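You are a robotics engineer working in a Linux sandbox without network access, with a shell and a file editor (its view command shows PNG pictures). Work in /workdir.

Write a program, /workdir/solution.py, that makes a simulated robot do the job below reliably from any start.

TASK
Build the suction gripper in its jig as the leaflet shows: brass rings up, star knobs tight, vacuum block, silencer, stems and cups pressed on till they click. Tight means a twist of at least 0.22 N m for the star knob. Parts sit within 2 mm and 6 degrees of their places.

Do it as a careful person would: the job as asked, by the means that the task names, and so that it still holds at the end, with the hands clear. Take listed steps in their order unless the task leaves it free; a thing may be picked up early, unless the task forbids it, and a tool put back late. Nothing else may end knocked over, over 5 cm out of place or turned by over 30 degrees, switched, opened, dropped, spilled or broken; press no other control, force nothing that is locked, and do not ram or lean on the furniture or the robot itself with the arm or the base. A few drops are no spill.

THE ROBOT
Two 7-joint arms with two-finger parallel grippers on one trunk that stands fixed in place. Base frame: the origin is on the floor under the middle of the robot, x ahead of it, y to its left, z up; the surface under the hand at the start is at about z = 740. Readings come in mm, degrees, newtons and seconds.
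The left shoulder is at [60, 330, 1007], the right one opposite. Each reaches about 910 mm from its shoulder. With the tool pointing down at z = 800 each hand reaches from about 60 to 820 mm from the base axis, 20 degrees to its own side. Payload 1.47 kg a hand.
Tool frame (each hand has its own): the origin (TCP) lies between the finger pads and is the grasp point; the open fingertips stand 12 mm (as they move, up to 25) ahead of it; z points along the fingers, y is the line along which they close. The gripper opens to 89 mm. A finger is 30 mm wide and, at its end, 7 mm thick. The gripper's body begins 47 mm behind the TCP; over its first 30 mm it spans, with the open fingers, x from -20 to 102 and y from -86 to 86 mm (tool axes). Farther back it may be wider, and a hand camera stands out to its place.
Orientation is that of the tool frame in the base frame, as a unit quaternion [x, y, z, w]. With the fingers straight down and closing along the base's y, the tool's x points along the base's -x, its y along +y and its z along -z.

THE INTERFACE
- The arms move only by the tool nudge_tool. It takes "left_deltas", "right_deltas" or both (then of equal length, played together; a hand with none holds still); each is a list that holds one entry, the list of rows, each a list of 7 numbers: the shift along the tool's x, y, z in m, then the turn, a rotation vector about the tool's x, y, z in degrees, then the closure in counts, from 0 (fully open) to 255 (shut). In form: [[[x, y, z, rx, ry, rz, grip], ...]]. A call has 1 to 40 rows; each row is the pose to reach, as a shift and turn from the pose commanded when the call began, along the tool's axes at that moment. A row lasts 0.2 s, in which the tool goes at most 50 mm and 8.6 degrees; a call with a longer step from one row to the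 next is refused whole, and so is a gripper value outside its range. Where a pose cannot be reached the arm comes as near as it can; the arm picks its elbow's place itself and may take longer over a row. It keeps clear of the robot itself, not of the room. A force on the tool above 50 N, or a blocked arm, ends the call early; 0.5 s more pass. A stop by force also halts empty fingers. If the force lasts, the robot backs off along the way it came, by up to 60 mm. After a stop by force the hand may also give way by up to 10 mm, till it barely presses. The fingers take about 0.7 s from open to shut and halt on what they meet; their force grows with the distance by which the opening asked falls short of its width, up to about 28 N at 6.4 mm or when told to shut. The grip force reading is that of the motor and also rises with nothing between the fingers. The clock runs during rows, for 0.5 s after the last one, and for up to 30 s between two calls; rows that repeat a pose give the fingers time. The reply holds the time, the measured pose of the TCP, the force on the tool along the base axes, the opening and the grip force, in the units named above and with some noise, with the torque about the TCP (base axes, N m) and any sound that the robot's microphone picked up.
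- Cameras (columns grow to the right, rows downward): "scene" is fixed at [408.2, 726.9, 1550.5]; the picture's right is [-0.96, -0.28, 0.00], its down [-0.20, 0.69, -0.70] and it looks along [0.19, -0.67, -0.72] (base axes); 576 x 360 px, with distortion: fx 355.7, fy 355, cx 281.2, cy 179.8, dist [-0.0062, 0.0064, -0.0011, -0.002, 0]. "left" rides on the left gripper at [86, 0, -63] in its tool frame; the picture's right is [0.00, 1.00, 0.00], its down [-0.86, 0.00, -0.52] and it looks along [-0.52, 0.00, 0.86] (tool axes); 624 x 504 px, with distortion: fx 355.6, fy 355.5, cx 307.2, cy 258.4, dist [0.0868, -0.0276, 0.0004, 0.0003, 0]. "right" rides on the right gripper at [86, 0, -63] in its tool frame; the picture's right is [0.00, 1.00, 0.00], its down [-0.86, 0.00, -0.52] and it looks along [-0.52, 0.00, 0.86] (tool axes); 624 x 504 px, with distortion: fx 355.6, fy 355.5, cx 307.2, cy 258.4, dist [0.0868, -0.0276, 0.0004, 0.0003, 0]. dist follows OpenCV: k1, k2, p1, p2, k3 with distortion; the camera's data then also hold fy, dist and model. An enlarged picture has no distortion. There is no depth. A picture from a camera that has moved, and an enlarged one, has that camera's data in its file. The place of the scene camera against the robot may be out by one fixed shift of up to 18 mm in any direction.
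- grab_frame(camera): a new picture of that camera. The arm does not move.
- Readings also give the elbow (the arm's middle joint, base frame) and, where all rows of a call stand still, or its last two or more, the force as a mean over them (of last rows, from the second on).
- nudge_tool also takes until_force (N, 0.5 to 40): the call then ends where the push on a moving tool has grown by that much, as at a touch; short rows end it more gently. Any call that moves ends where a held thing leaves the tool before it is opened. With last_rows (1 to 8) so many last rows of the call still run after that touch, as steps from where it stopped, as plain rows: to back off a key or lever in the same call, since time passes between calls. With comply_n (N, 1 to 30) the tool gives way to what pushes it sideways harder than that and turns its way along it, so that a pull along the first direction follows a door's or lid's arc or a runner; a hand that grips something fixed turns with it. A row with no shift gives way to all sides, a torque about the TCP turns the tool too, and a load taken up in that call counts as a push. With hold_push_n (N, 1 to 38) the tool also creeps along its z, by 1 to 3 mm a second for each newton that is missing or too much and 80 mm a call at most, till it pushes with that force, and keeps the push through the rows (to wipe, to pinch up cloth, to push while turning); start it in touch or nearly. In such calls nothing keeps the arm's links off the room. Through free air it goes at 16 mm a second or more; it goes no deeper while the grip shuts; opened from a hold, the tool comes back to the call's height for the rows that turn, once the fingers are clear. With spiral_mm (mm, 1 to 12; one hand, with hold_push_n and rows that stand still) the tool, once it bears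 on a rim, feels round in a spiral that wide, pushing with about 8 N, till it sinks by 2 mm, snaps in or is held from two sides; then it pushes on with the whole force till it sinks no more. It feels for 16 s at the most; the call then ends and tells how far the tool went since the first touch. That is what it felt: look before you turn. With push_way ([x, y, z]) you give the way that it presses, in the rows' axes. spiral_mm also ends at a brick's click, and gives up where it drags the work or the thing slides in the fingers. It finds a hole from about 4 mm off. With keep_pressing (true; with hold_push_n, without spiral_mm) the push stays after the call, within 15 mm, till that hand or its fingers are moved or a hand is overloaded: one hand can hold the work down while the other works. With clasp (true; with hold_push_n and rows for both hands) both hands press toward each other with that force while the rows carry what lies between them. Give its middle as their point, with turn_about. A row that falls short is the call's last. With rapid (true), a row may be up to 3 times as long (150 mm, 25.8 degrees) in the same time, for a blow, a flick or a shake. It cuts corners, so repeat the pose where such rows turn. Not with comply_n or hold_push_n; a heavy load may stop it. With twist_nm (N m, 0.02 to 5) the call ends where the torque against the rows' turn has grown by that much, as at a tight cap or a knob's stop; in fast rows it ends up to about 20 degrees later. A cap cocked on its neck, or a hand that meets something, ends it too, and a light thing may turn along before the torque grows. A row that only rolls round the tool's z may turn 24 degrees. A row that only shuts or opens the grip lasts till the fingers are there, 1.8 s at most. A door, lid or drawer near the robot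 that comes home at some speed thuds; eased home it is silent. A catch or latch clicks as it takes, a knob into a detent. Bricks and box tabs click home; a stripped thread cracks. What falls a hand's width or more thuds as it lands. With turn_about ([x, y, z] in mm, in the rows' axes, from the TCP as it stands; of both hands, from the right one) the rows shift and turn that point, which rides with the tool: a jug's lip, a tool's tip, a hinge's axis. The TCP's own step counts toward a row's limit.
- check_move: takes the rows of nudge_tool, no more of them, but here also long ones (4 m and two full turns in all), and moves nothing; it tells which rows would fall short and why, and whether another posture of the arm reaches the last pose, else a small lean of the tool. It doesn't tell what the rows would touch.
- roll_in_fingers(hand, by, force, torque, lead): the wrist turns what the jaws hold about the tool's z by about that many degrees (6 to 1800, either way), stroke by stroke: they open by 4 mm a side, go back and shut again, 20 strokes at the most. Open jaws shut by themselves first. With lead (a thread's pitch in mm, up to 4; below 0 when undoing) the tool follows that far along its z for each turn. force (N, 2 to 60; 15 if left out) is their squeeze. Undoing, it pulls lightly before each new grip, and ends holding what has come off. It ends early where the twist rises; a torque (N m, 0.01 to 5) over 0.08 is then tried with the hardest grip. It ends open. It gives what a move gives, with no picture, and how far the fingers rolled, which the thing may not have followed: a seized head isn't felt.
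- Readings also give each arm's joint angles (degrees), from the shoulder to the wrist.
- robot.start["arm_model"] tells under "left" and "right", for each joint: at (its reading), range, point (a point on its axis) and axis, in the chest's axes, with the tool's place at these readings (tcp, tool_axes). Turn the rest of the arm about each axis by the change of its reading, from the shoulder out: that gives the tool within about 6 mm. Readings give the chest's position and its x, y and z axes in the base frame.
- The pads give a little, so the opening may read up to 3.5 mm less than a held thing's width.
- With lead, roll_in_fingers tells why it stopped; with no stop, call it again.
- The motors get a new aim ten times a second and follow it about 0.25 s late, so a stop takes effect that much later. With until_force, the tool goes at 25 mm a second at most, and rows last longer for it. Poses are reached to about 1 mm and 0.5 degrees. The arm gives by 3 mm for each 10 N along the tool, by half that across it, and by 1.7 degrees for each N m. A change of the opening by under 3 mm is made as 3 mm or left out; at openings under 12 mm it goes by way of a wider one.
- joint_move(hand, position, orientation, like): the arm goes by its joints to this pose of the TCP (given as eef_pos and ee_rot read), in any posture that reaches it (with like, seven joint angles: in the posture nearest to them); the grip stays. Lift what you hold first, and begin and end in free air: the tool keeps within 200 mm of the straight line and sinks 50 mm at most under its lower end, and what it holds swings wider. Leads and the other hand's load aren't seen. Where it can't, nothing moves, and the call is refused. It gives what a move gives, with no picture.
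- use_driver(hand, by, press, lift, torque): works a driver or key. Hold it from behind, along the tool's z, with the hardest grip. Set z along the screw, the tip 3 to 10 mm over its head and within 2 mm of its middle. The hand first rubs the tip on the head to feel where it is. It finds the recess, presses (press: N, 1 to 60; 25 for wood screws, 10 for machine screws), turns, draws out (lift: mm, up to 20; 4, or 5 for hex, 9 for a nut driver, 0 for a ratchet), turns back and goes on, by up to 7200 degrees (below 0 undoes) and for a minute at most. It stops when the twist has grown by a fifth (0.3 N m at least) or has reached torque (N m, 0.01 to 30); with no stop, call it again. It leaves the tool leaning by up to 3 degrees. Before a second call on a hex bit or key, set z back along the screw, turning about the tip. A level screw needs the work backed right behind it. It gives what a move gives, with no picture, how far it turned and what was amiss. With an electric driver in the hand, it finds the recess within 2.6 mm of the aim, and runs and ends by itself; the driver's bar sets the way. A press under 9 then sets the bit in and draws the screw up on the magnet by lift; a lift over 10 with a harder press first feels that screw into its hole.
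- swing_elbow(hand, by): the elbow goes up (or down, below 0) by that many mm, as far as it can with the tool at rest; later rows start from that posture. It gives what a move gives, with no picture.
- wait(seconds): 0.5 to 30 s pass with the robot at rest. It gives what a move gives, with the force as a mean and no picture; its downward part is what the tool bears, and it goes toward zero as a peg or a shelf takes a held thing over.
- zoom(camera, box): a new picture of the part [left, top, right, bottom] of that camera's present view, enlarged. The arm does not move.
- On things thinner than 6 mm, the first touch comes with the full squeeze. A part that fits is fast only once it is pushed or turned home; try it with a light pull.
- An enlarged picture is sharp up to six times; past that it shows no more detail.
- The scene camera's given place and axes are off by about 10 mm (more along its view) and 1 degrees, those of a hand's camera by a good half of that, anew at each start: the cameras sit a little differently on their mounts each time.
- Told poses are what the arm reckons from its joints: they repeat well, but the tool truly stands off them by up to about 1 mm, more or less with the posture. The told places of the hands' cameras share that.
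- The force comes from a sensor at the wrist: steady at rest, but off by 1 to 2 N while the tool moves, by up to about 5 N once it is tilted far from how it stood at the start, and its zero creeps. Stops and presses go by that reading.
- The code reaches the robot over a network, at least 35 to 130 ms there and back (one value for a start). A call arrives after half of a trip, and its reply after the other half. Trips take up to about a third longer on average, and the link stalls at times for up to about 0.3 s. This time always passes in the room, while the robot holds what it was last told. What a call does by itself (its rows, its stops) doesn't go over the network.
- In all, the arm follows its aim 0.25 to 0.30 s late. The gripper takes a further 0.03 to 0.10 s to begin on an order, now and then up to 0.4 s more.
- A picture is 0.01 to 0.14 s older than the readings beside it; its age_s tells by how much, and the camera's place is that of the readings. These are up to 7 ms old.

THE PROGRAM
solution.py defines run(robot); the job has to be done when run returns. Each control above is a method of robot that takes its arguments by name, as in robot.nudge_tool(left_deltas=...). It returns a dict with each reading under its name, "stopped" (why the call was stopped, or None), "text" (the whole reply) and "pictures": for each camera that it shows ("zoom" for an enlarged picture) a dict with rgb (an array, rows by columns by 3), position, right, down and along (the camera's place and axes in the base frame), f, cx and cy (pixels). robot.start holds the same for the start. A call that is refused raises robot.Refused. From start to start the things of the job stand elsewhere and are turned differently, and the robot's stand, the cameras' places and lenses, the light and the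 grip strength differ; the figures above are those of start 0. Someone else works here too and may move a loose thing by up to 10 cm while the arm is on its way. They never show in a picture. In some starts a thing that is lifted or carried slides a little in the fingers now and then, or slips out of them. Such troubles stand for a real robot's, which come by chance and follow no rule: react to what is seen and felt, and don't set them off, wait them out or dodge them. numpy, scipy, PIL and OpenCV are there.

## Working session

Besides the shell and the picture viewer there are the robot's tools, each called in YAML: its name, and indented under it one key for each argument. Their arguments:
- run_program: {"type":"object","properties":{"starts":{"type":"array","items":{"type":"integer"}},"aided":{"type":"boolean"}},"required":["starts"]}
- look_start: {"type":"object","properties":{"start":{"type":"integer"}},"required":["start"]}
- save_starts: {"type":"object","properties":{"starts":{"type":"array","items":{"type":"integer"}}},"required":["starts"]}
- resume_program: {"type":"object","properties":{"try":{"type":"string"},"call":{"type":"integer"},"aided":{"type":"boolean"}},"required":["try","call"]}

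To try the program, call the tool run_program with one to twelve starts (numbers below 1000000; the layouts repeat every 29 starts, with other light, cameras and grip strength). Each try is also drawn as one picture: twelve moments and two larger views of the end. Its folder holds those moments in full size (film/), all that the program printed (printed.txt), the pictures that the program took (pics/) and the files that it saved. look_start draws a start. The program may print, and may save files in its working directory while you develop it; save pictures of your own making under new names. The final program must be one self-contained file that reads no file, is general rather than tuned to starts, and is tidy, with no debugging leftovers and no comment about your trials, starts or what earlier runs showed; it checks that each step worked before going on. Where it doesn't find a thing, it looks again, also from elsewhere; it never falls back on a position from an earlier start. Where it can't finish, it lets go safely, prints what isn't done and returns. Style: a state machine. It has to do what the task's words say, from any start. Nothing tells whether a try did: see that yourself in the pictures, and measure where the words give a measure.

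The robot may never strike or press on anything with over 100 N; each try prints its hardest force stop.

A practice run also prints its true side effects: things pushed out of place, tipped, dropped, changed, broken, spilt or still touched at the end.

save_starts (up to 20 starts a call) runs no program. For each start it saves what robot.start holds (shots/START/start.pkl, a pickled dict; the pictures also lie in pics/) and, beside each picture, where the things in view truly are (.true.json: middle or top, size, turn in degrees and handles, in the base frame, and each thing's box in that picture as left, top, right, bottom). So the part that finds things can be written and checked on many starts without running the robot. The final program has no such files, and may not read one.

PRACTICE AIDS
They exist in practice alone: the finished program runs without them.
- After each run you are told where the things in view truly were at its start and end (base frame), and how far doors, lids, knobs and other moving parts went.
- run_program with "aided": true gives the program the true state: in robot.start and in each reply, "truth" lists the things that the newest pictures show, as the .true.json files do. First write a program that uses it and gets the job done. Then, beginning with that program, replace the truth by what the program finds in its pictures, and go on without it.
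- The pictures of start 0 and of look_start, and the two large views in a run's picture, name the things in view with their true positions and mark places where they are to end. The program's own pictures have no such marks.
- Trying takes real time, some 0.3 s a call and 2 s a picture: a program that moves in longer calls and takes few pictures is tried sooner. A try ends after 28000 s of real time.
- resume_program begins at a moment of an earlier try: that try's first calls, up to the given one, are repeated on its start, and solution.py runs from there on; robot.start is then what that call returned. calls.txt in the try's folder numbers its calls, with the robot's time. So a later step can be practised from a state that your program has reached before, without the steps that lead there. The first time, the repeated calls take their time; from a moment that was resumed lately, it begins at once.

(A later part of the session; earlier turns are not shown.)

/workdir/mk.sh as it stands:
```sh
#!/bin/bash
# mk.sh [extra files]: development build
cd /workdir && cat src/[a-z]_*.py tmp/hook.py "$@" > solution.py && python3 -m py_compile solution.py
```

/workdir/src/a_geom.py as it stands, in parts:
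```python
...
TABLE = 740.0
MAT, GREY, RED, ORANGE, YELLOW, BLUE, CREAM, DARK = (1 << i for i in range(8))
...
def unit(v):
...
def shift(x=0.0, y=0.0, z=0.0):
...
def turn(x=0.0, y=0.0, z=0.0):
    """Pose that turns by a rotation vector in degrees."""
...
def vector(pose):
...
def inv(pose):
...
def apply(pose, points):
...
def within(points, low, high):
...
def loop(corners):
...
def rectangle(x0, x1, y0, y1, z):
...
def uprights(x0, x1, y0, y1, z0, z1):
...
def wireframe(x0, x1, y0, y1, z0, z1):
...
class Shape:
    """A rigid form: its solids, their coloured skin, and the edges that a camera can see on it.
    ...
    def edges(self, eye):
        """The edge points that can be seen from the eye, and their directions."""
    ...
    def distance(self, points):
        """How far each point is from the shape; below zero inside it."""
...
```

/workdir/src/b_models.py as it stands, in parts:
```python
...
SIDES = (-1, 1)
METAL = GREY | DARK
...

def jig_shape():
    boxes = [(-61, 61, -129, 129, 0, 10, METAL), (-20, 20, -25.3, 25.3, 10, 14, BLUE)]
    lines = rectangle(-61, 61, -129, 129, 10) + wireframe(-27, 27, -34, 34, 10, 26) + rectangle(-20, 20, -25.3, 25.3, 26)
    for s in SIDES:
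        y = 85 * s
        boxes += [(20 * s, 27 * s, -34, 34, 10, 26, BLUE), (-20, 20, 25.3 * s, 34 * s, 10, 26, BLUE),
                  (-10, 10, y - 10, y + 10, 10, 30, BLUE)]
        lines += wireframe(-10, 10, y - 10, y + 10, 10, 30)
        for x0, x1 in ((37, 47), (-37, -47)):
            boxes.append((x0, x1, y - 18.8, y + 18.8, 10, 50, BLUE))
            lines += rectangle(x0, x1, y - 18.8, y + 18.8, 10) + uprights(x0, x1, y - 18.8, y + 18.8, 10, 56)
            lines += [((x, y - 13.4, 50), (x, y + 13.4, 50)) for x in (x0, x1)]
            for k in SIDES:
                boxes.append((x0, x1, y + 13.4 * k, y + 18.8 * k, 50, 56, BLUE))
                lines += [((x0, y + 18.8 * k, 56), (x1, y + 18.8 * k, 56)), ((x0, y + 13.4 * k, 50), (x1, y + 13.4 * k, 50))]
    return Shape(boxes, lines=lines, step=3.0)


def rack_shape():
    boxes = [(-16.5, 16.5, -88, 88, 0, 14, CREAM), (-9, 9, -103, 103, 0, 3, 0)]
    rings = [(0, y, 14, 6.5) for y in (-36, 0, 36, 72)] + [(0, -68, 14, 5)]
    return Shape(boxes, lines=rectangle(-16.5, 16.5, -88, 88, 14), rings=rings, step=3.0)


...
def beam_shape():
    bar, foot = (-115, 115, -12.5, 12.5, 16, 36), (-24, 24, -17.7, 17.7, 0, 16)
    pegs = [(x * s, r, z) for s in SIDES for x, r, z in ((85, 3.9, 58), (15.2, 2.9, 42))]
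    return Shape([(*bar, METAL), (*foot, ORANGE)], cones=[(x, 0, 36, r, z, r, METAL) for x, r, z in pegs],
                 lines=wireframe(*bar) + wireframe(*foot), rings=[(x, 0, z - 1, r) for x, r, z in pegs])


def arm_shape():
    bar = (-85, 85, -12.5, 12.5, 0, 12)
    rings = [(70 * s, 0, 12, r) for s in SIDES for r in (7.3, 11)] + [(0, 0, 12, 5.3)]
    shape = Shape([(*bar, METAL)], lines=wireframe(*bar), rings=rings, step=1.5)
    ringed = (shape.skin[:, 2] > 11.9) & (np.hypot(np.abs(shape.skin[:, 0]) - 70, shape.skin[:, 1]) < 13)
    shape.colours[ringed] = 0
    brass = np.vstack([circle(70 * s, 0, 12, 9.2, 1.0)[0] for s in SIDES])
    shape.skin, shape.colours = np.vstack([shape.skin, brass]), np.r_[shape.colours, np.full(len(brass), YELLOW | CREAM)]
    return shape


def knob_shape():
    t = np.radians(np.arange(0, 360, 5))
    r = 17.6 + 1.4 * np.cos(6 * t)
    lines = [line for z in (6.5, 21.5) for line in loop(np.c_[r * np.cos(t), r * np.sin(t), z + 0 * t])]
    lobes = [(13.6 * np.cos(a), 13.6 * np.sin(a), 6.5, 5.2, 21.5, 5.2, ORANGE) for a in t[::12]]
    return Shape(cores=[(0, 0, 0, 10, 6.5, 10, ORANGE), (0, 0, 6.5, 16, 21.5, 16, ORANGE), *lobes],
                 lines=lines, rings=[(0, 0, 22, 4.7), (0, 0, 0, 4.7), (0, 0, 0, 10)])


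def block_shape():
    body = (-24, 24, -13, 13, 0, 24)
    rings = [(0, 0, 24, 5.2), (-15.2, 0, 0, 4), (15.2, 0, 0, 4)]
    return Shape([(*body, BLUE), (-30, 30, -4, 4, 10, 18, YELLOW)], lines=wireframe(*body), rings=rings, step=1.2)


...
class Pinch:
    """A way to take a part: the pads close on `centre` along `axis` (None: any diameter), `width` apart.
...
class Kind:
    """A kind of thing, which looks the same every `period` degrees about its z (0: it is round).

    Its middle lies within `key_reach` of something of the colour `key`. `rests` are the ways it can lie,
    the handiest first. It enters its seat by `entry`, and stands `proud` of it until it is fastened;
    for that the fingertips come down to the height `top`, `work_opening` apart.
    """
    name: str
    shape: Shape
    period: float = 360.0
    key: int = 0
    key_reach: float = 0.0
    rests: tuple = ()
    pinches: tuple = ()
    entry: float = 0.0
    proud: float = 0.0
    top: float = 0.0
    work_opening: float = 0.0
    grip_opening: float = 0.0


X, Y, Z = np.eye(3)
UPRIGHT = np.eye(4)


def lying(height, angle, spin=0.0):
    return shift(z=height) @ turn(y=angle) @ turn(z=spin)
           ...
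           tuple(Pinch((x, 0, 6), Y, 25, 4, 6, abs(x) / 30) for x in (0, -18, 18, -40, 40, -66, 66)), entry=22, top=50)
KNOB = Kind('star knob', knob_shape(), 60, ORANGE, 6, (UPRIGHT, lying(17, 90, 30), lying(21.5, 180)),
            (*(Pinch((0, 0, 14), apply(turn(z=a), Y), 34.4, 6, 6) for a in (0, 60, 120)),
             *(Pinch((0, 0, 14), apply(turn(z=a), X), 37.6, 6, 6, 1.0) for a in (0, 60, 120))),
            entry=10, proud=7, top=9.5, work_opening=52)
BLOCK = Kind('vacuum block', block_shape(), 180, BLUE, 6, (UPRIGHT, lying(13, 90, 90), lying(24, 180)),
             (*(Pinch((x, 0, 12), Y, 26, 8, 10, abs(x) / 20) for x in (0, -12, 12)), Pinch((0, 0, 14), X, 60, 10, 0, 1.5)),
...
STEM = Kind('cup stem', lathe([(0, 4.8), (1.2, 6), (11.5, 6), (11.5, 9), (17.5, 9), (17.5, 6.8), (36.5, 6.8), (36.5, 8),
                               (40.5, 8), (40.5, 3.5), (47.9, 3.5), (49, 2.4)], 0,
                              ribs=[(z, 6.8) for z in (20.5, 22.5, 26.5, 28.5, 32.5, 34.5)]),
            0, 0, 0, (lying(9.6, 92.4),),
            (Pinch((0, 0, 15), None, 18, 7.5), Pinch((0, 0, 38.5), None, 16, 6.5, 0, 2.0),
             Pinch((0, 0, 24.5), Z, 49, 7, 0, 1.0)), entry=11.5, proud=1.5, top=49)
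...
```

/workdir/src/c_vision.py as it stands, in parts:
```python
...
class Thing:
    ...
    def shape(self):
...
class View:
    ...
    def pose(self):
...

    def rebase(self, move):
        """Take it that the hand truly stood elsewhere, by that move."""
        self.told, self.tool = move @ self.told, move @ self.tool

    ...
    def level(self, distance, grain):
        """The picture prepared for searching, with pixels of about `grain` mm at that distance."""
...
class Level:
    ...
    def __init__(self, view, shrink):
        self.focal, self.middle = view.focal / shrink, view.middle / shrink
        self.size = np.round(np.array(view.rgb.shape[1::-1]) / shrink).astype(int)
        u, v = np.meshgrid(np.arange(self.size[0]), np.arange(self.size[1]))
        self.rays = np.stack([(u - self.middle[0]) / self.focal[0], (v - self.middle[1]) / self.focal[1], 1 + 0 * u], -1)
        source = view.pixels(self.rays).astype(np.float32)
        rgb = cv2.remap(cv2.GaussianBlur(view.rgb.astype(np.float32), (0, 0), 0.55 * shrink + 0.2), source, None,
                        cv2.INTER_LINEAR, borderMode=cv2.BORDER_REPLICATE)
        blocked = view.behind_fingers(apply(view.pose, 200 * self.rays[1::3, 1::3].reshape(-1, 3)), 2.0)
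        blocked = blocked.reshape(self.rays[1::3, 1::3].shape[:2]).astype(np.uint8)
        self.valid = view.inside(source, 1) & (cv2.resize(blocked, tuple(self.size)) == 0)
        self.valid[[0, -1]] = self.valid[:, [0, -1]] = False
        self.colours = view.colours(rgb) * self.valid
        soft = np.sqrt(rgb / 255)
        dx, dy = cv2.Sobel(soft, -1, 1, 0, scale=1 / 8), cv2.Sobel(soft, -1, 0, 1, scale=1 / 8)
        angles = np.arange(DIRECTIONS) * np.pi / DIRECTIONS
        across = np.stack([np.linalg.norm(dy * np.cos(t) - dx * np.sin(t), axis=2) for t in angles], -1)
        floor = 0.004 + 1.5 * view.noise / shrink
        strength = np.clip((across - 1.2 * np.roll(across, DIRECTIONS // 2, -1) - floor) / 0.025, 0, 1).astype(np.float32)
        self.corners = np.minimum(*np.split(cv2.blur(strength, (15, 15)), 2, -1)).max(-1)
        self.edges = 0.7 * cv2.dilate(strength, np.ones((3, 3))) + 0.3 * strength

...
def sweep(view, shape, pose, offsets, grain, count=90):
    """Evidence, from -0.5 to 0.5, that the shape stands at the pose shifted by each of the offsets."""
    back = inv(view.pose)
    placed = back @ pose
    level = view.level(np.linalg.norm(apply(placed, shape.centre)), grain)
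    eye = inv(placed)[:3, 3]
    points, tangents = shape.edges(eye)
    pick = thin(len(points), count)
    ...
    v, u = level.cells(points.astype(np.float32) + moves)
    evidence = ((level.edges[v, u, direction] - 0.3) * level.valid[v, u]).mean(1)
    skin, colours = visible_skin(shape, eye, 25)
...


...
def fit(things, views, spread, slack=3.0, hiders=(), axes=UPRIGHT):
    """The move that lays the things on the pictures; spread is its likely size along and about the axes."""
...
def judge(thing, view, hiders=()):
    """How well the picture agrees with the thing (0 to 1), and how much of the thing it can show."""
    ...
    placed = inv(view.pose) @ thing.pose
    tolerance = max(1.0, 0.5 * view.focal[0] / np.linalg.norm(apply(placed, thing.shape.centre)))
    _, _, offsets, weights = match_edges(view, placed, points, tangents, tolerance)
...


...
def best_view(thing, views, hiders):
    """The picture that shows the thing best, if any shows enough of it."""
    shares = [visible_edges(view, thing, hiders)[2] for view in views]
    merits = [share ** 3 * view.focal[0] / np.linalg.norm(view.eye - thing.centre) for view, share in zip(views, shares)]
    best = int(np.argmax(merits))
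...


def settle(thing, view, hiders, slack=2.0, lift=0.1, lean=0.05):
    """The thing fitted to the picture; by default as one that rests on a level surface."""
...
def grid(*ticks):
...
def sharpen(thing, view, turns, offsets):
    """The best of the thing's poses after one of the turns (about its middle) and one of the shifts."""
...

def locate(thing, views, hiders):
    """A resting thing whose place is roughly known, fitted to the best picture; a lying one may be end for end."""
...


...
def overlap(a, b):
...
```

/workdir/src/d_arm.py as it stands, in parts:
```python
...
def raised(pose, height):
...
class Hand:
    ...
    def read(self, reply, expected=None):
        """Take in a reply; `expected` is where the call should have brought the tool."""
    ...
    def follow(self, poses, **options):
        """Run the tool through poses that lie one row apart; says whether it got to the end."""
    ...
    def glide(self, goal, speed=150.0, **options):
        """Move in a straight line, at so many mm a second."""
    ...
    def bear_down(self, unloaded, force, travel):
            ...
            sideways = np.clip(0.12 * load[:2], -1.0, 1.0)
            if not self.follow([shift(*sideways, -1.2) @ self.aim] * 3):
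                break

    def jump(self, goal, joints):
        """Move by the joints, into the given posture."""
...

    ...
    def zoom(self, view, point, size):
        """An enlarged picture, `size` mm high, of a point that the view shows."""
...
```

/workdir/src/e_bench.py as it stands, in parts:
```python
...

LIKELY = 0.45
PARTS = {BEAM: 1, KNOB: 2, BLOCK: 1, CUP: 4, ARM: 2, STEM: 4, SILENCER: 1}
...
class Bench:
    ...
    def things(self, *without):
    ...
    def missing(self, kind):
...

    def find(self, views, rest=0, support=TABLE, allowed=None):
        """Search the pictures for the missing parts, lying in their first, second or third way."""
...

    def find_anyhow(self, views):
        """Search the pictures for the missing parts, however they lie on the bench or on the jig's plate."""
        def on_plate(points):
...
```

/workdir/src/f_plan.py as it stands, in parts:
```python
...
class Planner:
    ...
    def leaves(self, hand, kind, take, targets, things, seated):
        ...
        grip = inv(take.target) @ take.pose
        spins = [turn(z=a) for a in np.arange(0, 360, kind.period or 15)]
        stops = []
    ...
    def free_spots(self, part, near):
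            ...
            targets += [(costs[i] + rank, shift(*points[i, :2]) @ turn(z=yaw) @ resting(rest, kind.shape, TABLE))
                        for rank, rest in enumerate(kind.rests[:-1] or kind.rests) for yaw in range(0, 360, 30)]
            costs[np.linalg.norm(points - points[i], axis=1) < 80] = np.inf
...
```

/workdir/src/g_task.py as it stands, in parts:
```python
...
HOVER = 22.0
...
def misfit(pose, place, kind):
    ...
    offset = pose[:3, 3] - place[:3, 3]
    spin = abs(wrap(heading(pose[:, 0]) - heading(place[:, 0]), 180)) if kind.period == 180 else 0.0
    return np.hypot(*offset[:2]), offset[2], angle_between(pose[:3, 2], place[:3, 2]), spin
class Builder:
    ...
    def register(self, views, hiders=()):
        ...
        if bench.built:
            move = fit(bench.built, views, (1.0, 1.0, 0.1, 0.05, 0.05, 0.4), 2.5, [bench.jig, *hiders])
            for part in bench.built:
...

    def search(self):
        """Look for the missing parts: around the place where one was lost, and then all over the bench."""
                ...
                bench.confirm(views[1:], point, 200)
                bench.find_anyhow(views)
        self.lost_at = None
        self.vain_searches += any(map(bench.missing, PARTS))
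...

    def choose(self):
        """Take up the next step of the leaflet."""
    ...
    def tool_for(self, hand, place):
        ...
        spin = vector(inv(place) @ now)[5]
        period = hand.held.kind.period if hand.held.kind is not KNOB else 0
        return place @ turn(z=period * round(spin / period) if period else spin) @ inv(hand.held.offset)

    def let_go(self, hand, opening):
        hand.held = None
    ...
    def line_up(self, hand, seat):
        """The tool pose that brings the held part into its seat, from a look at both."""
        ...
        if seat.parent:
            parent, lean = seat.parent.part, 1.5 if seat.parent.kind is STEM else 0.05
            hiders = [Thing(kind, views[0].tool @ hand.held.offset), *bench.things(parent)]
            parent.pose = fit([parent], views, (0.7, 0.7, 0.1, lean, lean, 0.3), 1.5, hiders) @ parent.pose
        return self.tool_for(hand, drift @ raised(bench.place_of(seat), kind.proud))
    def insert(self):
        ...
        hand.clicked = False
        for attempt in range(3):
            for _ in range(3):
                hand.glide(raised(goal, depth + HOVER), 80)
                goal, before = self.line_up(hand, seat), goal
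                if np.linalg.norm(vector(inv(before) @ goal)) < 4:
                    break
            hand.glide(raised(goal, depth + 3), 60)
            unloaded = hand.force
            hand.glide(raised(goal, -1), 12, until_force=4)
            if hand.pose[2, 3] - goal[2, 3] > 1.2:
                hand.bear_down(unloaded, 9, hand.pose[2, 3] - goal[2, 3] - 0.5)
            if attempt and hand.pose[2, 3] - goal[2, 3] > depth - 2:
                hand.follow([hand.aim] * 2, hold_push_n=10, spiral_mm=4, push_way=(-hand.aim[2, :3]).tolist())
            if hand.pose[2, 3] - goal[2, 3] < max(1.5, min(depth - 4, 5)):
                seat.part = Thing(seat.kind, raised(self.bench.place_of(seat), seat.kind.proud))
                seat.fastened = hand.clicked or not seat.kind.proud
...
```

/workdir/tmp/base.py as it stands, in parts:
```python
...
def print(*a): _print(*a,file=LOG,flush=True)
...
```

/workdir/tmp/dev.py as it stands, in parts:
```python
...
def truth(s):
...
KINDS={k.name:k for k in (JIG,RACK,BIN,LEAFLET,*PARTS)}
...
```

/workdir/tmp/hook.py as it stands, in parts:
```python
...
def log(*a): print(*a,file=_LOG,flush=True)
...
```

```bash
cd /workdir && python3 - <<'E'
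import re
def sub(f,a,b,n=1):
    s=open(f).read(); assert s.count(a)>=1,(f,a); open(f,'w').write(s.replace(a,b) if n==0 else s.replace(a,b,n))
def between(f,a,b,new):
    s=open(f).read(); i=s.index(a); j=s.index(b,i); open(f,'w').write(s[:i]+new+s[j:])
m='src/b_models.py'
between(m,'def jig_shape','def rack_shape','''def jig_shape():
    boxes = [(-61, 61, -129, 129, 0, 10, METAL), (-20, 20, -25, 25, 10, 14, BLUE)]
    lines = rectangle(-60.8, 60.8, -129, 129, 10) + rectangle(-19.7, 19.7, -25, 25, 26)
    lines += wireframe(-26.9, 26.9, -33.9, 33.9, 10, 26)
    for s in SIDES:
        y = 85 * s
        boxes += [(19.7 * s, 26.9 * s, -33.9, 33.9, 10, 26, BLUE), (-20, 20, 25 * s, 33.9 * s, 10, 26, BLUE),
                  (-9.9, 9.9, y - 9.9, y + 9.9, 10, 30, BLUE)]
        lines += wireframe(-9.9, 9.9, y - 9.9, y + 9.9, 10, 30)
        for x0, x1 in ((37.1, 46.9), (-37.1, -46.9)):
            boxes.append((x0, x1, y - 18.8, y + 18.8, 10, 49.8, BLUE))
            lines += rectangle(x0, x1, y - 18.8, y + 18.8, 10) + uprights(x0, x1, y - 18.8, y + 18.8, 10, 56)
            lines += [((x, y - 13.3, 49.8), (x, y + 13.3, 49.8)) for x in (x0, x1)]
            for k in SIDES:
                boxes.append((x0, x1, y + 13.3 * k, y + 18.8 * k, 49.8, 56, BLUE))
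                lines += [((x0, y + k * side, z), (x1, y + k * side, z)) for side, z in ((18.8, 56), (13.3, 49.8))]
    return Shape(boxes, lines=lines, step=3.0)


''')
sub(m,"bar, foot = (-115, 115, -12.5, 12.5, 16, 36), (-24, 24, -17.7, 17.7, 0, 16)","bar, foot = (-114.8, 114.8, -12.6, 12.6, 15.7, 35.8), (-24.4, 24.4, -17.9, 17.9, 0, 15.7)")
sub(m,"((85, 3.9, 58), (15.2, 2.9, 42))","((85, 3.85, 58), (15, 2.9, 42))")
sub(m,"cones=[(x, 0, 36, r, z, r, METAL) for x, r, z in pegs],\n                 lines=wireframe(*bar) + wireframe(*foot), rings=[(x, 0, z - 1, r) for x, r, z in pegs])",
      "cones=[(x, 0, 35.8, r, z - 1, r, METAL) for x, r, z in pegs],\n                 lines=wireframe(*bar) + wireframe(*foot), rings=[(x, 0, z, r - 0.85) for x, r, z in pegs])")
sub(m,"bar = (-85, 85, -12.5, 12.5, 0, 12)","bar = (-85, 85, -12.5, 12.5, 0.3, 11.7)")
sub(m,"(shape.skin[:, 2] > 11.9)","(shape.skin[:, 2] > 11.6)")
between(m,'def knob_shape','def block_shape','''def knob_shape():
    t = np.radians(np.arange(0, 360, 5))
    r = 17.8 + 1.3 * np.cos(6 * t)
    lines = [line for z in (8.4, 21.4) for line in loop(np.c_[r * np.cos(t), r * np.sin(t), z + 0 * t])]
    lobes = [(13.6 * np.cos(a), 13.6 * np.sin(a), 8.4, 5.3, 21.4, 5.3, ORANGE) for a in t[::12]]
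    return Shape(cones=[(0, 0, 0, 8.9, 8.4, 8.9, ORANGE)], cores=[(0, 0, 8.4, 16.3, 21.4, 16.3, ORANGE), *lobes],
                 lines=lines, rings=[(0, 0, 21.5, 4.35), (0, 0, 0, 4.7), (0, 0, 0, 8.9)])


''')
sub(m,"body = (-24, 24, -13, 13, 0, 24)\n    rings = [(0, 0, 24, 5.2), (-15.2, 0, 0, 4), (15.2, 0, 0, 4)]","body = (-24, 24, -12.95, 12.95, 0.15, 23.85)\n    rings = [(0, 0, 23.9, 5), (-15, 0, 0, 4), (15, 0, 0, 4)]")
between(m,"KNOB = Kind(","BLOCK = Kind","""KNOB = Kind('star knob', knob_shape(), 60, ORANGE, 6, (UPRIGHT, lying(19, 90), lying(5.2, 36), lying(22, 180)),
            (Pinch((0, 0, 15), None, 38, 7, 6), Pinch((0, 0, 11), Z, 22, 7, 6, 1.0)),
            entry=10, proud=7, top=9.5, work_opening=52)
""")
sub(m,"""    grip_opening: float = 0.0

""","""    grip_opening: float = 0.0

    @property
    def keyed(self):
        \"\"\"Whether its turn matters in its seat.\"\"\"
        return self.period == 180

""")
v='src/c_vision.py'
sub(v,"self.rays = np.stack([(u - self.middle[0]) / self.focal[0], (v - self.middle[1]) / self.focal[1], 1 + 0 * u], -1)",
      "self.rays = np.dstack([(np.dstack([u, v]) - self.middle) / self.focal, 1 + 0 * u]).astype(np.float32)")
sub(v,"self.edges = 0.7 * cv2.dilate(strength, np.ones((3, 3))) + 0.3 * strength","self.edges = (255 * (0.7 * cv2.dilate(strength, np.ones((3, 3))) + 0.3 * strength)).astype(np.uint8)")
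sub(v,"((level.edges[v, u, direction] - 0.3)","((level.edges[v, u, direction] / np.float32(255) - 0.3)")
sub(v,"""    def rebase(self""","""    def scale(self, point):
        \"\"\"Pixels to the mm at a point.\"\"\"
        return self.focal[0] / np.linalg.norm(point - self.eye)

    def rebase(self""")
sub(v,"merits = [share ** 3 * view.focal[0] / np.linalg.norm(view.eye - thing.centre) for view, share in zip(views, shares)]","merits = [share ** 3 * view.scale(thing.centre) for view, share in zip(views, shares)]")
sub(v,"tolerance = max(1.0, 0.5 * view.focal[0] / np.linalg.norm(apply(placed, thing.shape.centre)))","tolerance = max(1.0, 0.5 * view.scale(thing.centre))")
between(v,'def locate','def search','''def spun(thing, view):
    """A knob turned about its axis to where the picture shows its lobes; other things as they are."""
    if thing.kind is not KNOB:
        return thing
    return sharpen(thing, view, [turn(*thing.pose[:3, 2] * a) for a in range(-30, 30, 5)], grid((-1, 0, 1), (-1, 0, 1), [0]))


def grounded(thing, eye, others):
    """The thing slid along the line of sight till it lies on the bench or on another thing."""
    ray, skin = unit(thing.centre - eye), apply(thing.pose, thing.shape.skin)
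    near = [t for t in others if np.linalg.norm(t.centre - thing.centre) < t.shape.radius + thing.shape.radius]
    for step in np.arange(-15, 15.1, 0.5):
        points = skin + step * ray
        if points[:, 2].min() < TABLE or any(t.shape.distance(apply(inv(t.pose), points)).min() < -1.2 for t in near):
            break
    return Thing(thing.kind, shift(*step * ray) @ thing.pose)


def tumbled(thing, view, hiders):
    """The thing fitted to the picture as one that may lean on something."""
    leans, offsets = np.arange(-24, 25, 8), grid(np.arange(-4, 5), np.arange(-4, 5), [0])
    thing = sharpen(thing, view, [turn(*angles) for angles in grid(leans, leans, (-8, 0, 8))], offsets)
    thing = grounded(settle(thing, view, hiders, 2.5, 3.0, 6.0), view.eye, hiders)
    return settle(thing, view, hiders, 1.0, 0.1, 3.0)


def locate(thing, views, hiders):
    """A resting thing whose place is roughly known, fitted to the best picture; a lying one may be end for end."""
    view = best_view(thing, views, hiders)
    if view is None:
        return Thing(thing.kind, thing.pose, 0.0)
    standing = abs(thing.pose[2, 2]) > 0.9
    turns = [0] if standing and not thing.kind.period else np.arange(-2, 3) * 100 / thing.shape.radius
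    offsets = grid(np.arange(-7, 8), np.arange(-7, 8), [0])
    starts = [sharpen(thing, view, [turn(z=end + a) for a in turns], offsets) for end in ((0,) if standing else (0, 180))]
    options = [settle(spun(start, view), view, hiders) for start in (thing, *starts)]
    best = max(options, key=lambda t: t.quality)
    if 0.2 < best.quality < 0.8 and view.scale(best.centre) > 3:
        leaning = max((tumbled(option, view, hiders) for option in options[1:]), key=lambda t: t.quality)
        return leaning if leaning.quality > max(best.quality + 0.12, 0.6) else best
    return best


def seated(thing, views, hiders):
    """A part that has been put in a seat, fitted to the pictures: as it should stand, or else high or leaning."""
    lean, view = 60 / thing.shape.radius, views[-1]
    high = sharpen(thing, view, [UPRIGHT], grid([0], [0], np.arange(-8, 8.1, 0.5)))
    options = []
    for start, spread, slack, favour in ((thing, (1, 1, 0.01, 0.01, 0.01, 1), 2.0, 0.15),
                                         (high, (0.5, 0.5, 1.5, lean, lean, 1), 1.5, 0.05),
                                         (thing, (3, 3, 3, 3 * lean, 3 * lean, 3), 5.0, 0.0)):
        start = spun(start, view)
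        seen = Thing(thing.kind, fit([start], views, spread, slack, hiders) @ start.pose)
        seen.quality = judge(seen, view, hiders)[0]
        options.append((seen.quality + favour, seen))
    return max(options, key=lambda option: option[0])[1]


''')
b='src/e_bench.py'
sub(b,"LIKELY = 0.45","FAINT, LIKELY, CERTAIN = 0.2, 0.45, 0.6")
s=open(b).read(); i=s.index('    def find(self'); open(b,'w').write(s[:i]+'''    def on_plate(self, points):
        return within(apply(inv(self.jig.pose), points)[:, :2], (-61, -129), (61, 129))

    def is_new(self, thing):
        return self.missing(thing.kind) > 0 and not any(overlap(thing, t) for t in self.things())

    def find(self, views):
        """Search the pictures for the parts that lie on the bench in their usual way."""
        for kind in PARTS:
            tries = self.missing(kind) + (8 if kind is STEM else 4)
            found = search(kind, kind.rests[0], views, self.things(), self.holds, TABLE, tries)
            for thing in sorted(found, key=lambda t: -t.quality):
                if thing.quality > LIKELY and self.is_new(thing):
                    self.loose.append(thing)

    def suspects(self, kind, views, tries):
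        """Where the pictures may show a part, however it lies on the bench or on the jig's plate; the likeliest first."""
        found = [thing for rest in kind.rests for allowed, support in ((self.holds, TABLE), (self.on_plate, TABLE + 10))
                 for thing in search(kind, rest, views, self.things(), allowed, support, tries)]
        return sorted((t for t in found if t.quality > FAINT and self.is_new(t)), key=lambda t: -t.quality)
''')
f='src/f_plan.py'
sub(f,"np.arange(0, 360, kind.period or 15)","range(0, 360, 180 if kind.keyed else 15)")
sub(f,"for rank, rest in enumerate(kind.rests[:-1] or kind.rests) for yaw","for rank, rest in enumerate(kind.rests[:2]) if rest[2, 2] > -0.9 for yaw")
g='src/g_task.py'
sub(g,"if kind.period == 180 else 0.0","if kind.keyed else 0.0")
sub(g,"(1.0, 1.0, 0.1, 0.05, 0.05, 0.4)","(1.0, 1.0, 0.001, 0.001, 0.001, 0.4)")
sub(g,"                bench.find_anyhow(views)\n","""                for kind in filter(bench.missing, PARTS):
                    self.follow_up(hand, views, kind)
""")
sub(g,"    def choose(self):",'''    def follow_up(self, hand, views, kind):
        """Enlarge the places where the pictures may show a missing part, and take in those that do."""
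        bench, checked = self.bench, []
        for suspect in bench.suspects(kind, views, 4):
            point, radius = suspect.centre, kind.shape.radius
            if len(checked) < 4 and bench.is_new(suspect) and all(np.linalg.norm(point - p) > radius for p in checked):
                checked.append(point)
                close = hand.zoom(views[0], point, 2 * radius + 30)
                best = max([locate(suspect, [close], bench.things()), *bench.suspects(kind, [close], 1)], key=lambda t: t.quality)
                if best.quality > CERTAIN and bench.is_new(best):
                    bench.loose.append(best)

    def choose(self):''')
between(g,"        period = hand.held.kind.period if","    def let_go","""        return place @ turn(z=180 * round(spin / 180) if hand.held.kind.keyed else spin) @ inv(hand.held.offset)

""")
sub(g,"1.5 if seat.parent.kind is STEM else 0.05","1.5 if seat.parent.kind is STEM else 0.001")
sub(g,"(0.7, 0.7, 0.1, lean, lean, 0.3)","(0.7, 0.7, 0.001, lean, lean, 0.3)")
between(g,"        for attempt in range(3):\n            for _ in range(3):","                seat.part = Thing(seat.kind, raised","""        for _ in range(3):
            for _ in range(3):
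                hand.glide(raised(goal, depth + HOVER), 80)
                goal, before = self.line_up(hand, seat), goal
                if np.linalg.norm(vector(inv(before) @ goal)) < 4:
                    break
            hand.glide(raised(goal, depth + 3), 60)
            hand.glide(raised(goal, -1.5), 12, until_force=4)
            entered = hand.pose[2, 3] - goal[2, 3] < min(depth - 4, 1.5) and depth > 4
            if entered or hand.feel_way_in() and hand.pose[2, 3] - goal[2, 3] < np.clip(depth - 4, 2.5, 5):
""")
d='src/d_arm.py'
sub(d,"    def jump(self",'''    def feel_way_in(self):
        """Push down lightly and feel round till the held part sinks into its seat or is held there."""
        self.follow([self.aim] * 2, hold_push_n=10, spiral_mm=4, push_way=(-self.aim[2, :3]).tolist())
        return self.clicked or 'sank' in self.stopped

    def jump(self''')
sub(d,"shift(*sideways, -1.2)","shift(*sideways, -1.8)")
E
grep -n "find_anyhow\|\.find(" src/*.py tmp/sim.py; ./mk.sh && echo ok; cat > tmp/a.py <<'E'
exec(open('/workdir/tmp/dev.py').read())
for s in range(29):
    for t in truth(s):
        if t['name'] in KINDS and t['name']!='jig' and (t['tilt'] not in (0,90,92,91,93) or t['foot_top_z'][0]>741): print(s,t['name'],t['centre'],t['tilt'],t['foot_top_z'])
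E
python3 tmp/a.py
```

```text
src/g_task.py:138:        bench.find(overheads)
ok
19 cup stem [491.0, -148.0, 751.0] 81 [738.0, 764.0]
```

run_program:
  starts: [1,4,5,7,13,19]
  aided: true

```text
start 1: the program ran to its end; ended at 1562 s after 732 calls; force stops 0; side effects: none; picture: runs/019_start1/film.png
truly, at the start (base frame, mm): main beam middle [360.0, 133.0, 769.0], turned -140.0 degrees; cross arm middle [453.0, 296.0, 746.0], turned -94.0 degrees; cross arm middle [578.0, 354.0, 746.0], turned 8.0 degrees; cup stem middle [579.0, -356.0, 749.0], turned -91.0 degrees; suction cup middle [551.0, 118.0, 751.0], turned 114.0 degrees; cup stem middle [278.0, 2.0, 749.0], turned -171.0 degrees; suction cup middle [600.0, -113.0, 751.0], turned 63.0 degrees; star knob middle [537.0, 489.0, 751.0], turned 61.0 degrees; cup stem middle [660.0, -146.0, 749.0], turned -177.0 degrees; suction cup middle [421.0, -183.0, 751.0], turned 35.0 degrees; cup stem middle [437.0, -277.0, 749.0], turned 173.0 degrees; suction cup middle [285.0, -223.0, 751.0], turned 90.0 degrees; star knob middle [315.0, 274.0, 751.0], turned 104.0 degrees; vacuum block middle [360.0, -155.0, 752.0], turned -85.0 degrees; silencer middle [584.0, -12.0, 748.0], turned -139.0 degrees; gripper leaflet middle [748.0, 146.0, 873.0], turned -92.0 degrees
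truly, at the end (base frame, mm): main beam middle [470.0, 50.0, 783.0], turned 90.0 degrees; cross arm middle [470.0, -35.0, 796.0], turned 90.0 degrees; cross arm middle [469.0, 135.0, 796.0], turned -90.0 degrees; cup stem middle [399.0, 135.0, 815.0], turned -130.0 degrees; suction cup middle [400.0, -35.0, 842.0], turned 158.0 degrees; cup stem middle [540.0, -34.0, 815.0], turned -84.0 degrees; suction cup middle [399.0, 135.0, 842.0], turned -3.0 degrees; star knob middle [470.0, 135.0, 813.0], turned 5.0 degrees; cup stem middle [400.0, -35.0, 815.0], turned 132.0 degrees; suction cup middle [540.0, -34.0, 842.0], turned 35.0 degrees; cup stem middle [539.0, 135.0, 815.0], turned 65.0 degrees; suction cup middle [539.0, 135.0, 842.0], turned 90.0 degrees; star knob middle [470.0, -35.0, 813.0], turned 70.0 degrees; vacuum block middle [470.0, 50.0, 802.0], turned 90.0 degrees; silencer middle [470.0, 50.0, 823.0], turned 145.0 degrees
The suction gripper is built.

start 4: the program ran to its end; ended at 1107 s after 587 calls; force stops 1, the hardest at 50 N; side effects: none; picture: runs/019_start4/film.png
truly, at the start (base frame, mm): main beam middle [329.0, 245.0, 769.0], turned -78.0 degrees; cross arm middle [464.0, 98.0, 746.0], turned -90.0 degrees; cross arm middle [609.0, 226.0, 746.0], turned 49.0 degrees; cup stem middle [557.0, -395.0, 749.0], turned 120.0 degrees; suction cup middle [300.0, 8.0, 751.0], turned 122.0 degrees; cup stem middle [309.0, -215.0, 749.0], turned -85.0 degrees; suction cup middle [337.0, -111.0, 751.0], turned 130.0 degrees; star knob middle [488.0, 234.0, 751.0], turned 120.0 degrees; cup stem middle [372.0, -439.0, 749.0], turned -150.0 degrees; suction cup middle [312.0, -490.0, 751.0], turned -146.0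 degrees; cup stem middle [314.0, -316.0, 749.0], turned -110.0 degrees; suction cup middle [576.0, -505.0, 751.0], turned 25.0 degrees; star knob middle [567.0, -87.0, 751.0], turned -2.0 degrees; vacuum block middle [403.0, -290.0, 752.0], turned -85.0 degrees; silencer middle [473.0, -458.0, 748.0], turned -54.0 degrees
truly, at the end (base frame, mm): main beam middle [543.0, -150.0, 771.0], turned 176.0 degrees; cross arm middle [459.0, -156.0, 785.0], turned -51.0 degrees; cross arm middle [626.0, -181.0, 762.0], turned 119.0 degrees; cup stem middle [557.0, -395.0, 749.0], turned 120.0 degrees; cup stem middle [309.0, -215.0, 749.0], turned -85.0 degrees; suction cup middle [337.0, -111.0, 751.0], turned 130.0 degrees; star knob middle [489.0, -181.0, 796.0], turned 88.0 degrees; cup stem middle [372.0, -439.0, 749.0], turned -150.0 degrees; suction cup middle [312.0, -490.0, 751.0], turned -146.0 degrees; cup stem middle [314.0, -316.0, 749.0], turned -110.0 degrees; suction cup middle [576.0, -505.0, 751.0], turned 25.0 degrees; star knob middle [457.0, -176.0, 788.0], turned 30.0 degrees; vacuum block middle [403.0, -290.0, 752.0], turned -85.0 degrees; silencer middle [473.0, -458.0, 748.0], turned -54.0 degrees
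Not done: star knob, star knob, vacuum block, silencer, cup stem, cup stem, cup stem, cup stem, suction cup, suction cup, suction cup, suction cup

start 5: the program ran to its end; ended at 2878 s after 1135 calls; force stops 0; side effects: none; picture: runs/019_start5/film.png
truly, at the start (base frame, mm): main beam middle [367.0, 403.0, 769.0], turned -80.0 degrees; cross arm middle [695.0, 229.0, 746.0], turned 154.0 degrees; cross arm middle [497.0, 366.0, 746.0], turned 124.0 degrees; cup stem middle [452.0, -372.0, 749.0], turned -125.0 degrees; suction cup middle [537.0, -282.0, 751.0], turned -103.0 degrees; cup stem middle [545.0, -199.0, 749.0], turned -69.0 degrees; suction cup middle [705.0, -173.0, 751.0], turned 48.0 degrees; star knob middle [391.0, 186.0, 751.0], turned -136.0 degrees; cup stem middle [679.0, -46.0, 749.0], turned -73.0 degrees; suction cup middle [712.0, 48.0, 751.0], turned -64.0 degrees; cup stem middle [393.0, -5.0, 749.0], turned -153.0 degrees; suction cup middle [428.0, -91.0, 751.0], turned 28.0 degrees; star knob middle [464.0, 525.0, 751.0], turned -172.0 degrees; vacuum block middle [685.0, -275.0, 752.0], turned -17.0 degrees; silencer middle [516.0, -349.0, 748.0], turned -30.0 degrees
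truly, at the end (base frame, mm): 
Not done: star knob, star knob, vacuum block, silencer, cup stem, cup stem, cup stem, cup stem, suction cup, suction cup, suction cup, suction cup

start 7: the program ran to its end; ended at 6626 s after 3098 calls; force stops 0; side effects: tg knob0 on the floor; picture: runs/019_start7/film.png
truly, at the start (base frame, mm): main beam middle [477.0, 467.0, 769.0], turned 39.0 degrees; cross arm middle [407.0, 80.0, 746.0], turned 163.0 degrees; cross arm middle [762.0, 310.0, 746.0], turned -5.0 degrees; cup stem middle [422.0, -165.0, 749.0], turned -163.0 degrees; suction cup middle [494.0, -181.0, 751.0], turned -88.0 degrees; cup stem middle [563.0, -426.0, 749.0], turned -59.0 degrees; suction cup middle [702.0, -235.0, 751.0], turned -88.0 degrees; star knob middle [680.0, 136.0, 751.0], turned 158.0 degrees; cup stem middle [654.0, -49.0, 749.0], turned -29.0 degrees; suction cup middle [729.0, -90.0, 751.0], turned -14.0 degrees; cup stem middle [364.0, -242.0, 749.0], turned 180.0 degrees; suction cup middle [370.0, -135.0, 751.0], turned 21.0 degrees; star knob middle [506.0, 191.0, 751.0], turned 26.0 degrees; vacuum block middle [434.0, -61.0, 752.0], turned 64.0 degrees; silencer middle [559.0, -297.0, 748.0], turned -46.0 degrees
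truly, at the end (base frame, mm): main beam middle [568.0, 0.0, 784.0], turned 90.0 degrees; cross arm middle [567.0, -84.0, 797.0], turned -140.0 degrees; cross arm middle [567.0, 86.0, 802.0], turned 86.0 degrees; cup stem middle [422.0, -165.0, 749.0], turned -163.0 degrees; suction cup middle [494.0, -181.0, 751.0], turned -88.0 degrees; cup stem middle [563.0, -426.0, 749.0], turned -59.0 degrees; suction cup middle [702.0, -235.0, 751.0], turned -88.0 degrees; cup stem middle [693.0, -16.0, 749.0], turned 80.0 degrees; suction cup middle [729.0, -90.0, 751.0], turned -14.0 degrees; cup stem middle [364.0, -242.0, 749.0], turned 180.0 degrees; suction cup middle [370.0, -135.0, 751.0], turned 21.0 degrees; vacuum block middle [434.0, -61.0, 752.0], turned 64.0 degrees; silencer middle [559.0, -297.0, 748.0], turned -46.0 degrees
Not done: star knob, star knob, vacuum block, silencer, cup stem, cup stem, cup stem, cup stem, suction cup, suction cup, suction cup, suction cup

start 13: the program ran to its end; ended at 1298 s after 637 calls; force stops 0; side effects: none; picture: runs/019_start13/film.png
truly, at the start (base frame, mm): main beam middle [427.0, 250.0, 769.0], turned -73.0 degrees; cross arm middle [656.0, 411.0, 746.0], turned -160.0 degrees; cross arm middle [675.0, 287.0, 746.0], turned -96.0 degrees; cup stem middle [699.0, 3.0, 749.0], turned -175.0 degrees; suction cup middle [461.0, 49.0, 751.0], turned 175.0 degrees; cup stem middle [587.0, -181.0, 749.0], turned 134.0 degrees; suction cup middle [526.0, -246.0, 751.0], turned -77.0 degrees; star knob middle [719.0, 143.0, 751.0], turned -78.0 degrees; cup stem middle [413.0, -148.0, 749.0], turned -133.0 degrees; suction cup middle [407.0, -13.0, 751.0], turned 137.0 degrees;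 cup stem middle [702.0, -127.0, 749.0], turned 111.0 degrees; suction cup middle [709.0, -405.0, 751.0], turned -37.0 degrees; star knob middle [573.0, 493.0, 751.0], turned 114.0 degrees; vacuum block middle [500.0, -352.0, 752.0], turned 100.0 degrees; silencer middle [369.0, -413.0, 748.0], turned 92.0 degrees
truly, at the end (base frame, mm): main beam middle [570.0, 0.0, 783.0], turned 90.0 degrees; cross arm middle [570.0, 85.0, 796.0], turned 90.0 degrees; cross arm middle [570.0, -85.0, 796.0], turned 90.0 degrees; cup stem middle [640.0, 86.0, 815.0], turned 74.0 degrees; suction cup middle [640.0, 86.0, 842.0], turned 176.0 degrees; cup stem middle [500.0, 85.0, 815.0], turned 116.0 degrees; suction cup middle [640.0, -84.0, 842.0], turned -89.0 degrees; star knob middle [569.0, -85.0, 813.0], turned -107.0 degrees; cup stem middle [640.0, -84.0, 815.0], turned -117.0 degrees; suction cup middle [500.0, -85.0, 842.0], turned 136.0 degrees; cup stem middle [500.0, -85.0, 815.0], turned -39.0 degrees; suction cup middle [500.0, 85.0, 842.0], turned -39.0 degrees; star knob middle [570.0, 85.0, 813.0], turned 70.0 degrees; vacuum block middle [570.0, 0.0, 802.0], turned 90.0 degrees; silencer middle [570.0, 0.0, 823.0], turned 165.0 degrees
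The suction gripper is built.

start 19: the program ran to its end; ended at 1482 s after 593 calls; force stops 0; side effects: none; picture: runs/019_start19/film.png
truly, at the start (base frame, mm): main beam middle [443.0, 153.0, 769.0], turned -94.0 degrees; cross arm middle [646.0, 122.0, 746.0], turned 95.0 degrees; cross arm middle [614.0, 219.0, 746.0], turned -64.0 degrees; cup stem middle [747.0, -379.0, 749.0], turned 46.0 degrees; suction cup middle [437.0, -262.0, 751.0], turned 100.0 degrees; cup stem middle [491.0, -148.0, 751.0], turned -177.0 degrees; suction cup middle [419.0, -15.0, 751.0], turned 170.0 degrees; star knob middle [373.0, 281.0, 751.0], turned -132.0 degrees; cup stem middle [502.0, -285.0, 749.0], turned 166.0 degrees; suction cup middle [708.0, -27.0, 751.0], turned -57.0 degrees; cup stem middle [417.0, -157.0, 749.0], turned -126.0 degrees; suction cup middle [657.0, -219.0, 751.0], turned -8.0 degrees; star knob middle [633.0, 373.0, 751.0], turned 162.0 degrees; vacuum block middle [543.0, -456.0, 752.0], turned -38.0 degrees; silencer middle [455.0, -338.0, 748.0], turned 115.0 degrees
truly, at the end (base frame, mm): main beam middle [569.0, -49.0, 785.0], turned -91.0 degrees; cross arm middle [567.0, -134.0, 800.0], turned -88.0 degrees; cross arm middle [569.0, 36.0, 802.0], turned -67.0 degrees; cup stem middle [747.0, -379.0, 749.0], turned 46.0 degrees; suction cup middle [437.0, -262.0, 751.0], turned 100.0 degrees; suction cup middle [419.0, -15.0, 751.0], turned 170.0 degrees; star knob middle [566.0, -134.0, 817.0], turned -172.0 degrees; cup stem middle [502.0, -285.0, 749.0], turned 166.0 degrees; suction cup middle [708.0, -27.0, 751.0], turned -57.0 degrees; cup stem middle [417.0, -157.0, 749.0], turned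 -126.0 degrees; suction cup middle [657.0, -219.0, 751.0], turned -8.0 degrees; star knob middle [560.0, -125.0, 839.0], turned 91.0 degrees; vacuum block middle [543.0, -456.0, 752.0], turned -38.0 degrees; silencer middle [455.0, -338.0, 748.0], turned 115.0 degrees
Not done: star knob, star knob, vacuum block, silencer, cup stem, cup stem, cup stem, cup stem, suction cup, suction cup, suction cup, suction cup
```

```bash
cd /workdir && cat > cl.sh <<'E'
#!/bin/bash
# cl.sh run pattern count [skip]: compact log from the first match on
awk -v pat="$2" '$0~pat{p=1} p' /workdir/runs/$1/log.txt | grep -v ' view ' | sed -e 's/ real=[0-9]* cpu=[0-9]* rss=[0-9]*//' -e 's/  */ /g' -e 's/ J \[[^]]*\]//' -e 's/; the commanded pose is now the measured one//' -e 's/ stopped in row [0-9]* ([a-z]* hand)//' | tail -n +${4:-1} | head -$3 | cut -c1-${W:-260}
E
chmod +x cl.sh; ./cl.sh 019_start4 "HELD star knob" 30; echo; ./cl.sh 019_start5 "HELD star knob" 24
```

```text
 HELD star knob shift [-0.3 0.4 -0.3] turn [ 0.1 -0.4 -0. ] q 0.98 truth d [-1.7 0.5 0.2] tilt 0
 DRIFT [0.24, 0.21, 0.65, 0.18, 0.19, -0.12] q 0.75 beam [ 0.3 0.3 0. 0. -0. -0.5]
 212.9 #119 r insert [ 469.5 -185.6 847.5] err [-0.6 -0.1 0. ] F [-0.4 0. 0.3] op 36.7 
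 214.5 #120 r insert [ 470.2 -185.8 842. ] err [ 0.1 -0.3 2. ] F [-1.5 -1.8 3.1] op 36.7 
 231.6 #121 r feel_way_in [ 472.6 -186.5 842. ] err [ 2.5 -0.9 1.5] F [-4.9 10.5 7.3] op 36.7 the right tool went since the first touch: [2.0, -0.8, -0.1]
 232.6 #122 r insert [ 471.5 -187.2 842.1] err [-1.1 -0.7 -7.9] F [-0.5 11.8 -6.2] op 36.7 
 233.9 #123 r insert [ 472. -193.1 867.4] err [ 1.9 -7.6 0.9] F [-0.4 -0.4 -5.1] op 36.7 
 HELD star knob shift [-0.1 0.2 -0.1] turn [ 0.4 -7.7 -0.1] q 1.00 truth d [-1.8 1.1 0. ] tilt 9
 DRIFT [0.25, 0.28, 0.09, -0.11, -0.37, -0.17] q 0.64 beam [ 2. 1.5 0. 0. -0. -0.5]
 235.9 #126 r insert [ 469.7 -184.7 867.5] err [0.1 1.2 1.4] F [-0.3 0. -4.6] op 36.7 
 HELD star knob shift [-0. -0.2 0.3] turn [ 0. -9.1 0.1] q 1.00 truth d [-1.1 0.4 0.5] tilt 10
 DRIFT [-0.1, -0.02, 0.75, -0.08, -0.04, -0.05] q 0.74 beam [ 1.3 1.6 0. 0. -0. -0.8]
 238.0 #129 r insert [ 472.7 -188.4 867.5] err [0.4 0.8 1.2] F [-0.2 -0.5 -4.4] op 36.7 
 HELD star knob shift [-0. -0. 0.] turn [-0.4 -4.7 -0. ] q 0.97 truth d [-1.1 0.9 0.2] tilt 8
 DRIFT [0.18, -0.26, 0.84, -0.11, -0.12, 0.02] q 0.79 beam [ 2.3 0.7 0. 0. -0. -0.3]
 240.0 #132 r insert [ 477.8 -188.6 852.4] err [ 2. -0.1 5.4] F [ 0. -2.5 5.1] op 36.7 
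 241.1 #133 r insert [ 477.4 -188.3 852. ] err [ 1.6 0.2 12.5] F [ 0.2 -0.7 -1.5] op 36.7: TOUCH
 246.5 #134 r feel_way_in [ 481.6 -193.4 841.7] err [ 4.2 -5.1 -10.3] F [-0.1 0.2 1.2] op 36.7 the right tool went since the first touch: [3.3, -4.8, -9.6]: it sank and bears again, or is held from two sides
 247.7 #135 r move_fingers [ 481.5 -193.4 841.7] err [-0.1 0. 0. ] F [-0.3 0. 0.5] op 50.0 
 249.2 #136 r let_go [ 481.4 -193.7 896.6] err [-0.2 -0.3 -0.1] F [0.1 0.5 0.2] op 50.0 
STATE inspect t=249.2 call 136 
 253.2 #137 r drive [ 470.8 -182.8 882.7] err [ 0.1 -0.2 0.2] F [-0.7 -0.3 0.6] op 50.0 
 254.2 #138 r move_fingers [ 470.9 -183. 882.8] err [ 0.2 -0.3 0.2] F [-0.6 -0.5 0.6] op 52.9 
 DRIFT [-0.52, -0.09, 0.11, -0.33, 0.29, 0.13] q 0.70 beam [ 3.1 0.9 0. 0. -0. 0.2]
 SEATED q 0.31 truth d [-2.5 2.3 11.3] tilt 1
 MISFIT star knob [1.4 7. 0. 0. ]
STATE fasten t=254.2 call 140 
 256.5 #141 r screw [ 469.5 -181.3 861. ] err [-0. -0.3 -0.1] F [-0.5 -0.2 0.4] op 52.9 
 258.1 #142 r screw [ 469.6 -181.3 840.8] err [ 0.1 -0.3 -0.3] F [-0.2 -0.2 0.2] op 52.9 
 312.6 #143 r screw [ 467. -183. 846.5] F [-0.2 -0.5 0.3] op 54.7 fingers rolled: 720.0 strokes: 6

 HELD star knob shift [-0.4 0.1 0.1] turn [-0.3 -0. -0.2] q 0.99 truth d [ 0.5 -1.4 0.9] tilt 0
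 DRIFT [-0.26, 0.61, -0.29, -0.08, 0.14, 0.02] q 0.93 beam [-0.3 0. 0. 0. -0. 0.1]
 211.2 #131 l insert [570.2 -33.7 847.1] err [-0.1 0.4 0.1] F [ 0.2 -0.3 -0.6] op 36.7 
 212.8 #132 l insert [570.1 -34.2 841.4] err [-0.2 -0.1 1.9] F [ 0. -0.1 0.4] op 36.7: TOUCH
 229.9 #133 l feel_way_in [570.5 -33.6 841.5] err [0.4 0.6 0.1] F [-3.2 -5.9 8.3] op 36.7 the left tool went since the first touch: [0.1, 0.7, 0.0]
 231.1 #134 l insert [570. -33.1 842.3] err [-0.5 0.5 -7.2] F [-0.1 -8. -1.9] op 36.7 
 232.3 #135 l insert [572.5 -26.9 864.4] err [ 2.2 7.2 -1.6] F [-0.2 0.1 -1.9] op 36.7 
 HELD star knob shift [ 1.9 0.5 -3.4] turn [-1.2 2.3 0.4] q 0.98 truth d [ 1.4 -1.2 0.2] tilt 2
 DRIFT [0.02, 0.52, 0.54, -0.42, -0.04, 0.02] q 0.85 beam [-0.3 0.2 0. 0. -0. -0.2]
 234.6 #138 l insert [569.3 -34.6 847. ] err [ 0.6 -1.3 2.1] F [ 0.3 0. -0.2] op 36.7 
 236.3 #139 l insert [569.1 -34.3 841.6] err [ 0.4 -1. 4.2] F [ 0.4 -0.3 0.9] op 36.7: TOUCH
 253.5 #140 l feel_way_in [566.4 -34.4 842. ] err [-2.7 -0.1 0.4] F [ 8.8 -6.7 7. ] op 36.7 the left tool went since the first touch: [-3.1, 0.1, 0.4]
 254.5 #141 l insert [564.9 -33.4 843.6] err [-1.5 1. -6.4] F [ 5.8 -4.6 1.1] op 36.7 
 255.6 #142 l insert [565.4 -30.6 860.9] err [-3.3 2.7 -3. ] F [ 0.5 0. -0.2] op 36.7 
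 HELD star knob shift [-1.5 -0.5 4.2] turn [0.5 0.4 0.2] q 0.97 truth d [ 1.1 -1.3 0.4] tilt 1
 DRIFT [-0.53, 0.83, 0.31, -0.19, 0.26, 0.21] q 0.81 beam [-0.6 0.1 0. 0. -0. -0.2]
 257.3 #145 l insert [570.9 -34.6 867.6] err [ 0.1 -0.8 0.1] F [ 0.3 -0.2 -0.2] op 36.7 
 HELD star knob shift [-0.1 -0. 0.1] turn [ 0.1 -0.1 0.1] q 0.97 truth d [ 1.1 -0.9 0.9] tilt 0
 DRIFT [-0.36, 0.74, 0.22, -0.17, 0.28, 0.16] q 0.82 beam [-0.1 0.3 0. 0. -0. -0.1]
 259.4 #148 l insert [570.9 -34.6 848.7] err [ 0. -0.6 0.3] F [0.1 0.1 0. ] op 36.7 
 260.9 #149 l insert [571. -34.6 842.1] err [ 0.1 -0.6 1.2] F [-0.1 0.5 -0.1] op 36.7: TOUCH
 278.1 #150 l feel_way_in [572.4 -34.5 841.8] err [ 1.4 0.1 -0.3] F [-4.2 0.3 9.2] op 36.7 the left tool went since the first touch: [0.8, 0.2, -0.2]
 279.3 #151 l insert [572.3 -34.3 842. ] err [-0.1 0.2 -7.8] F [ 0.1 -2.7 -2.1] op 36.7 
SETBACK Setback('the part does not go into its seat')
```

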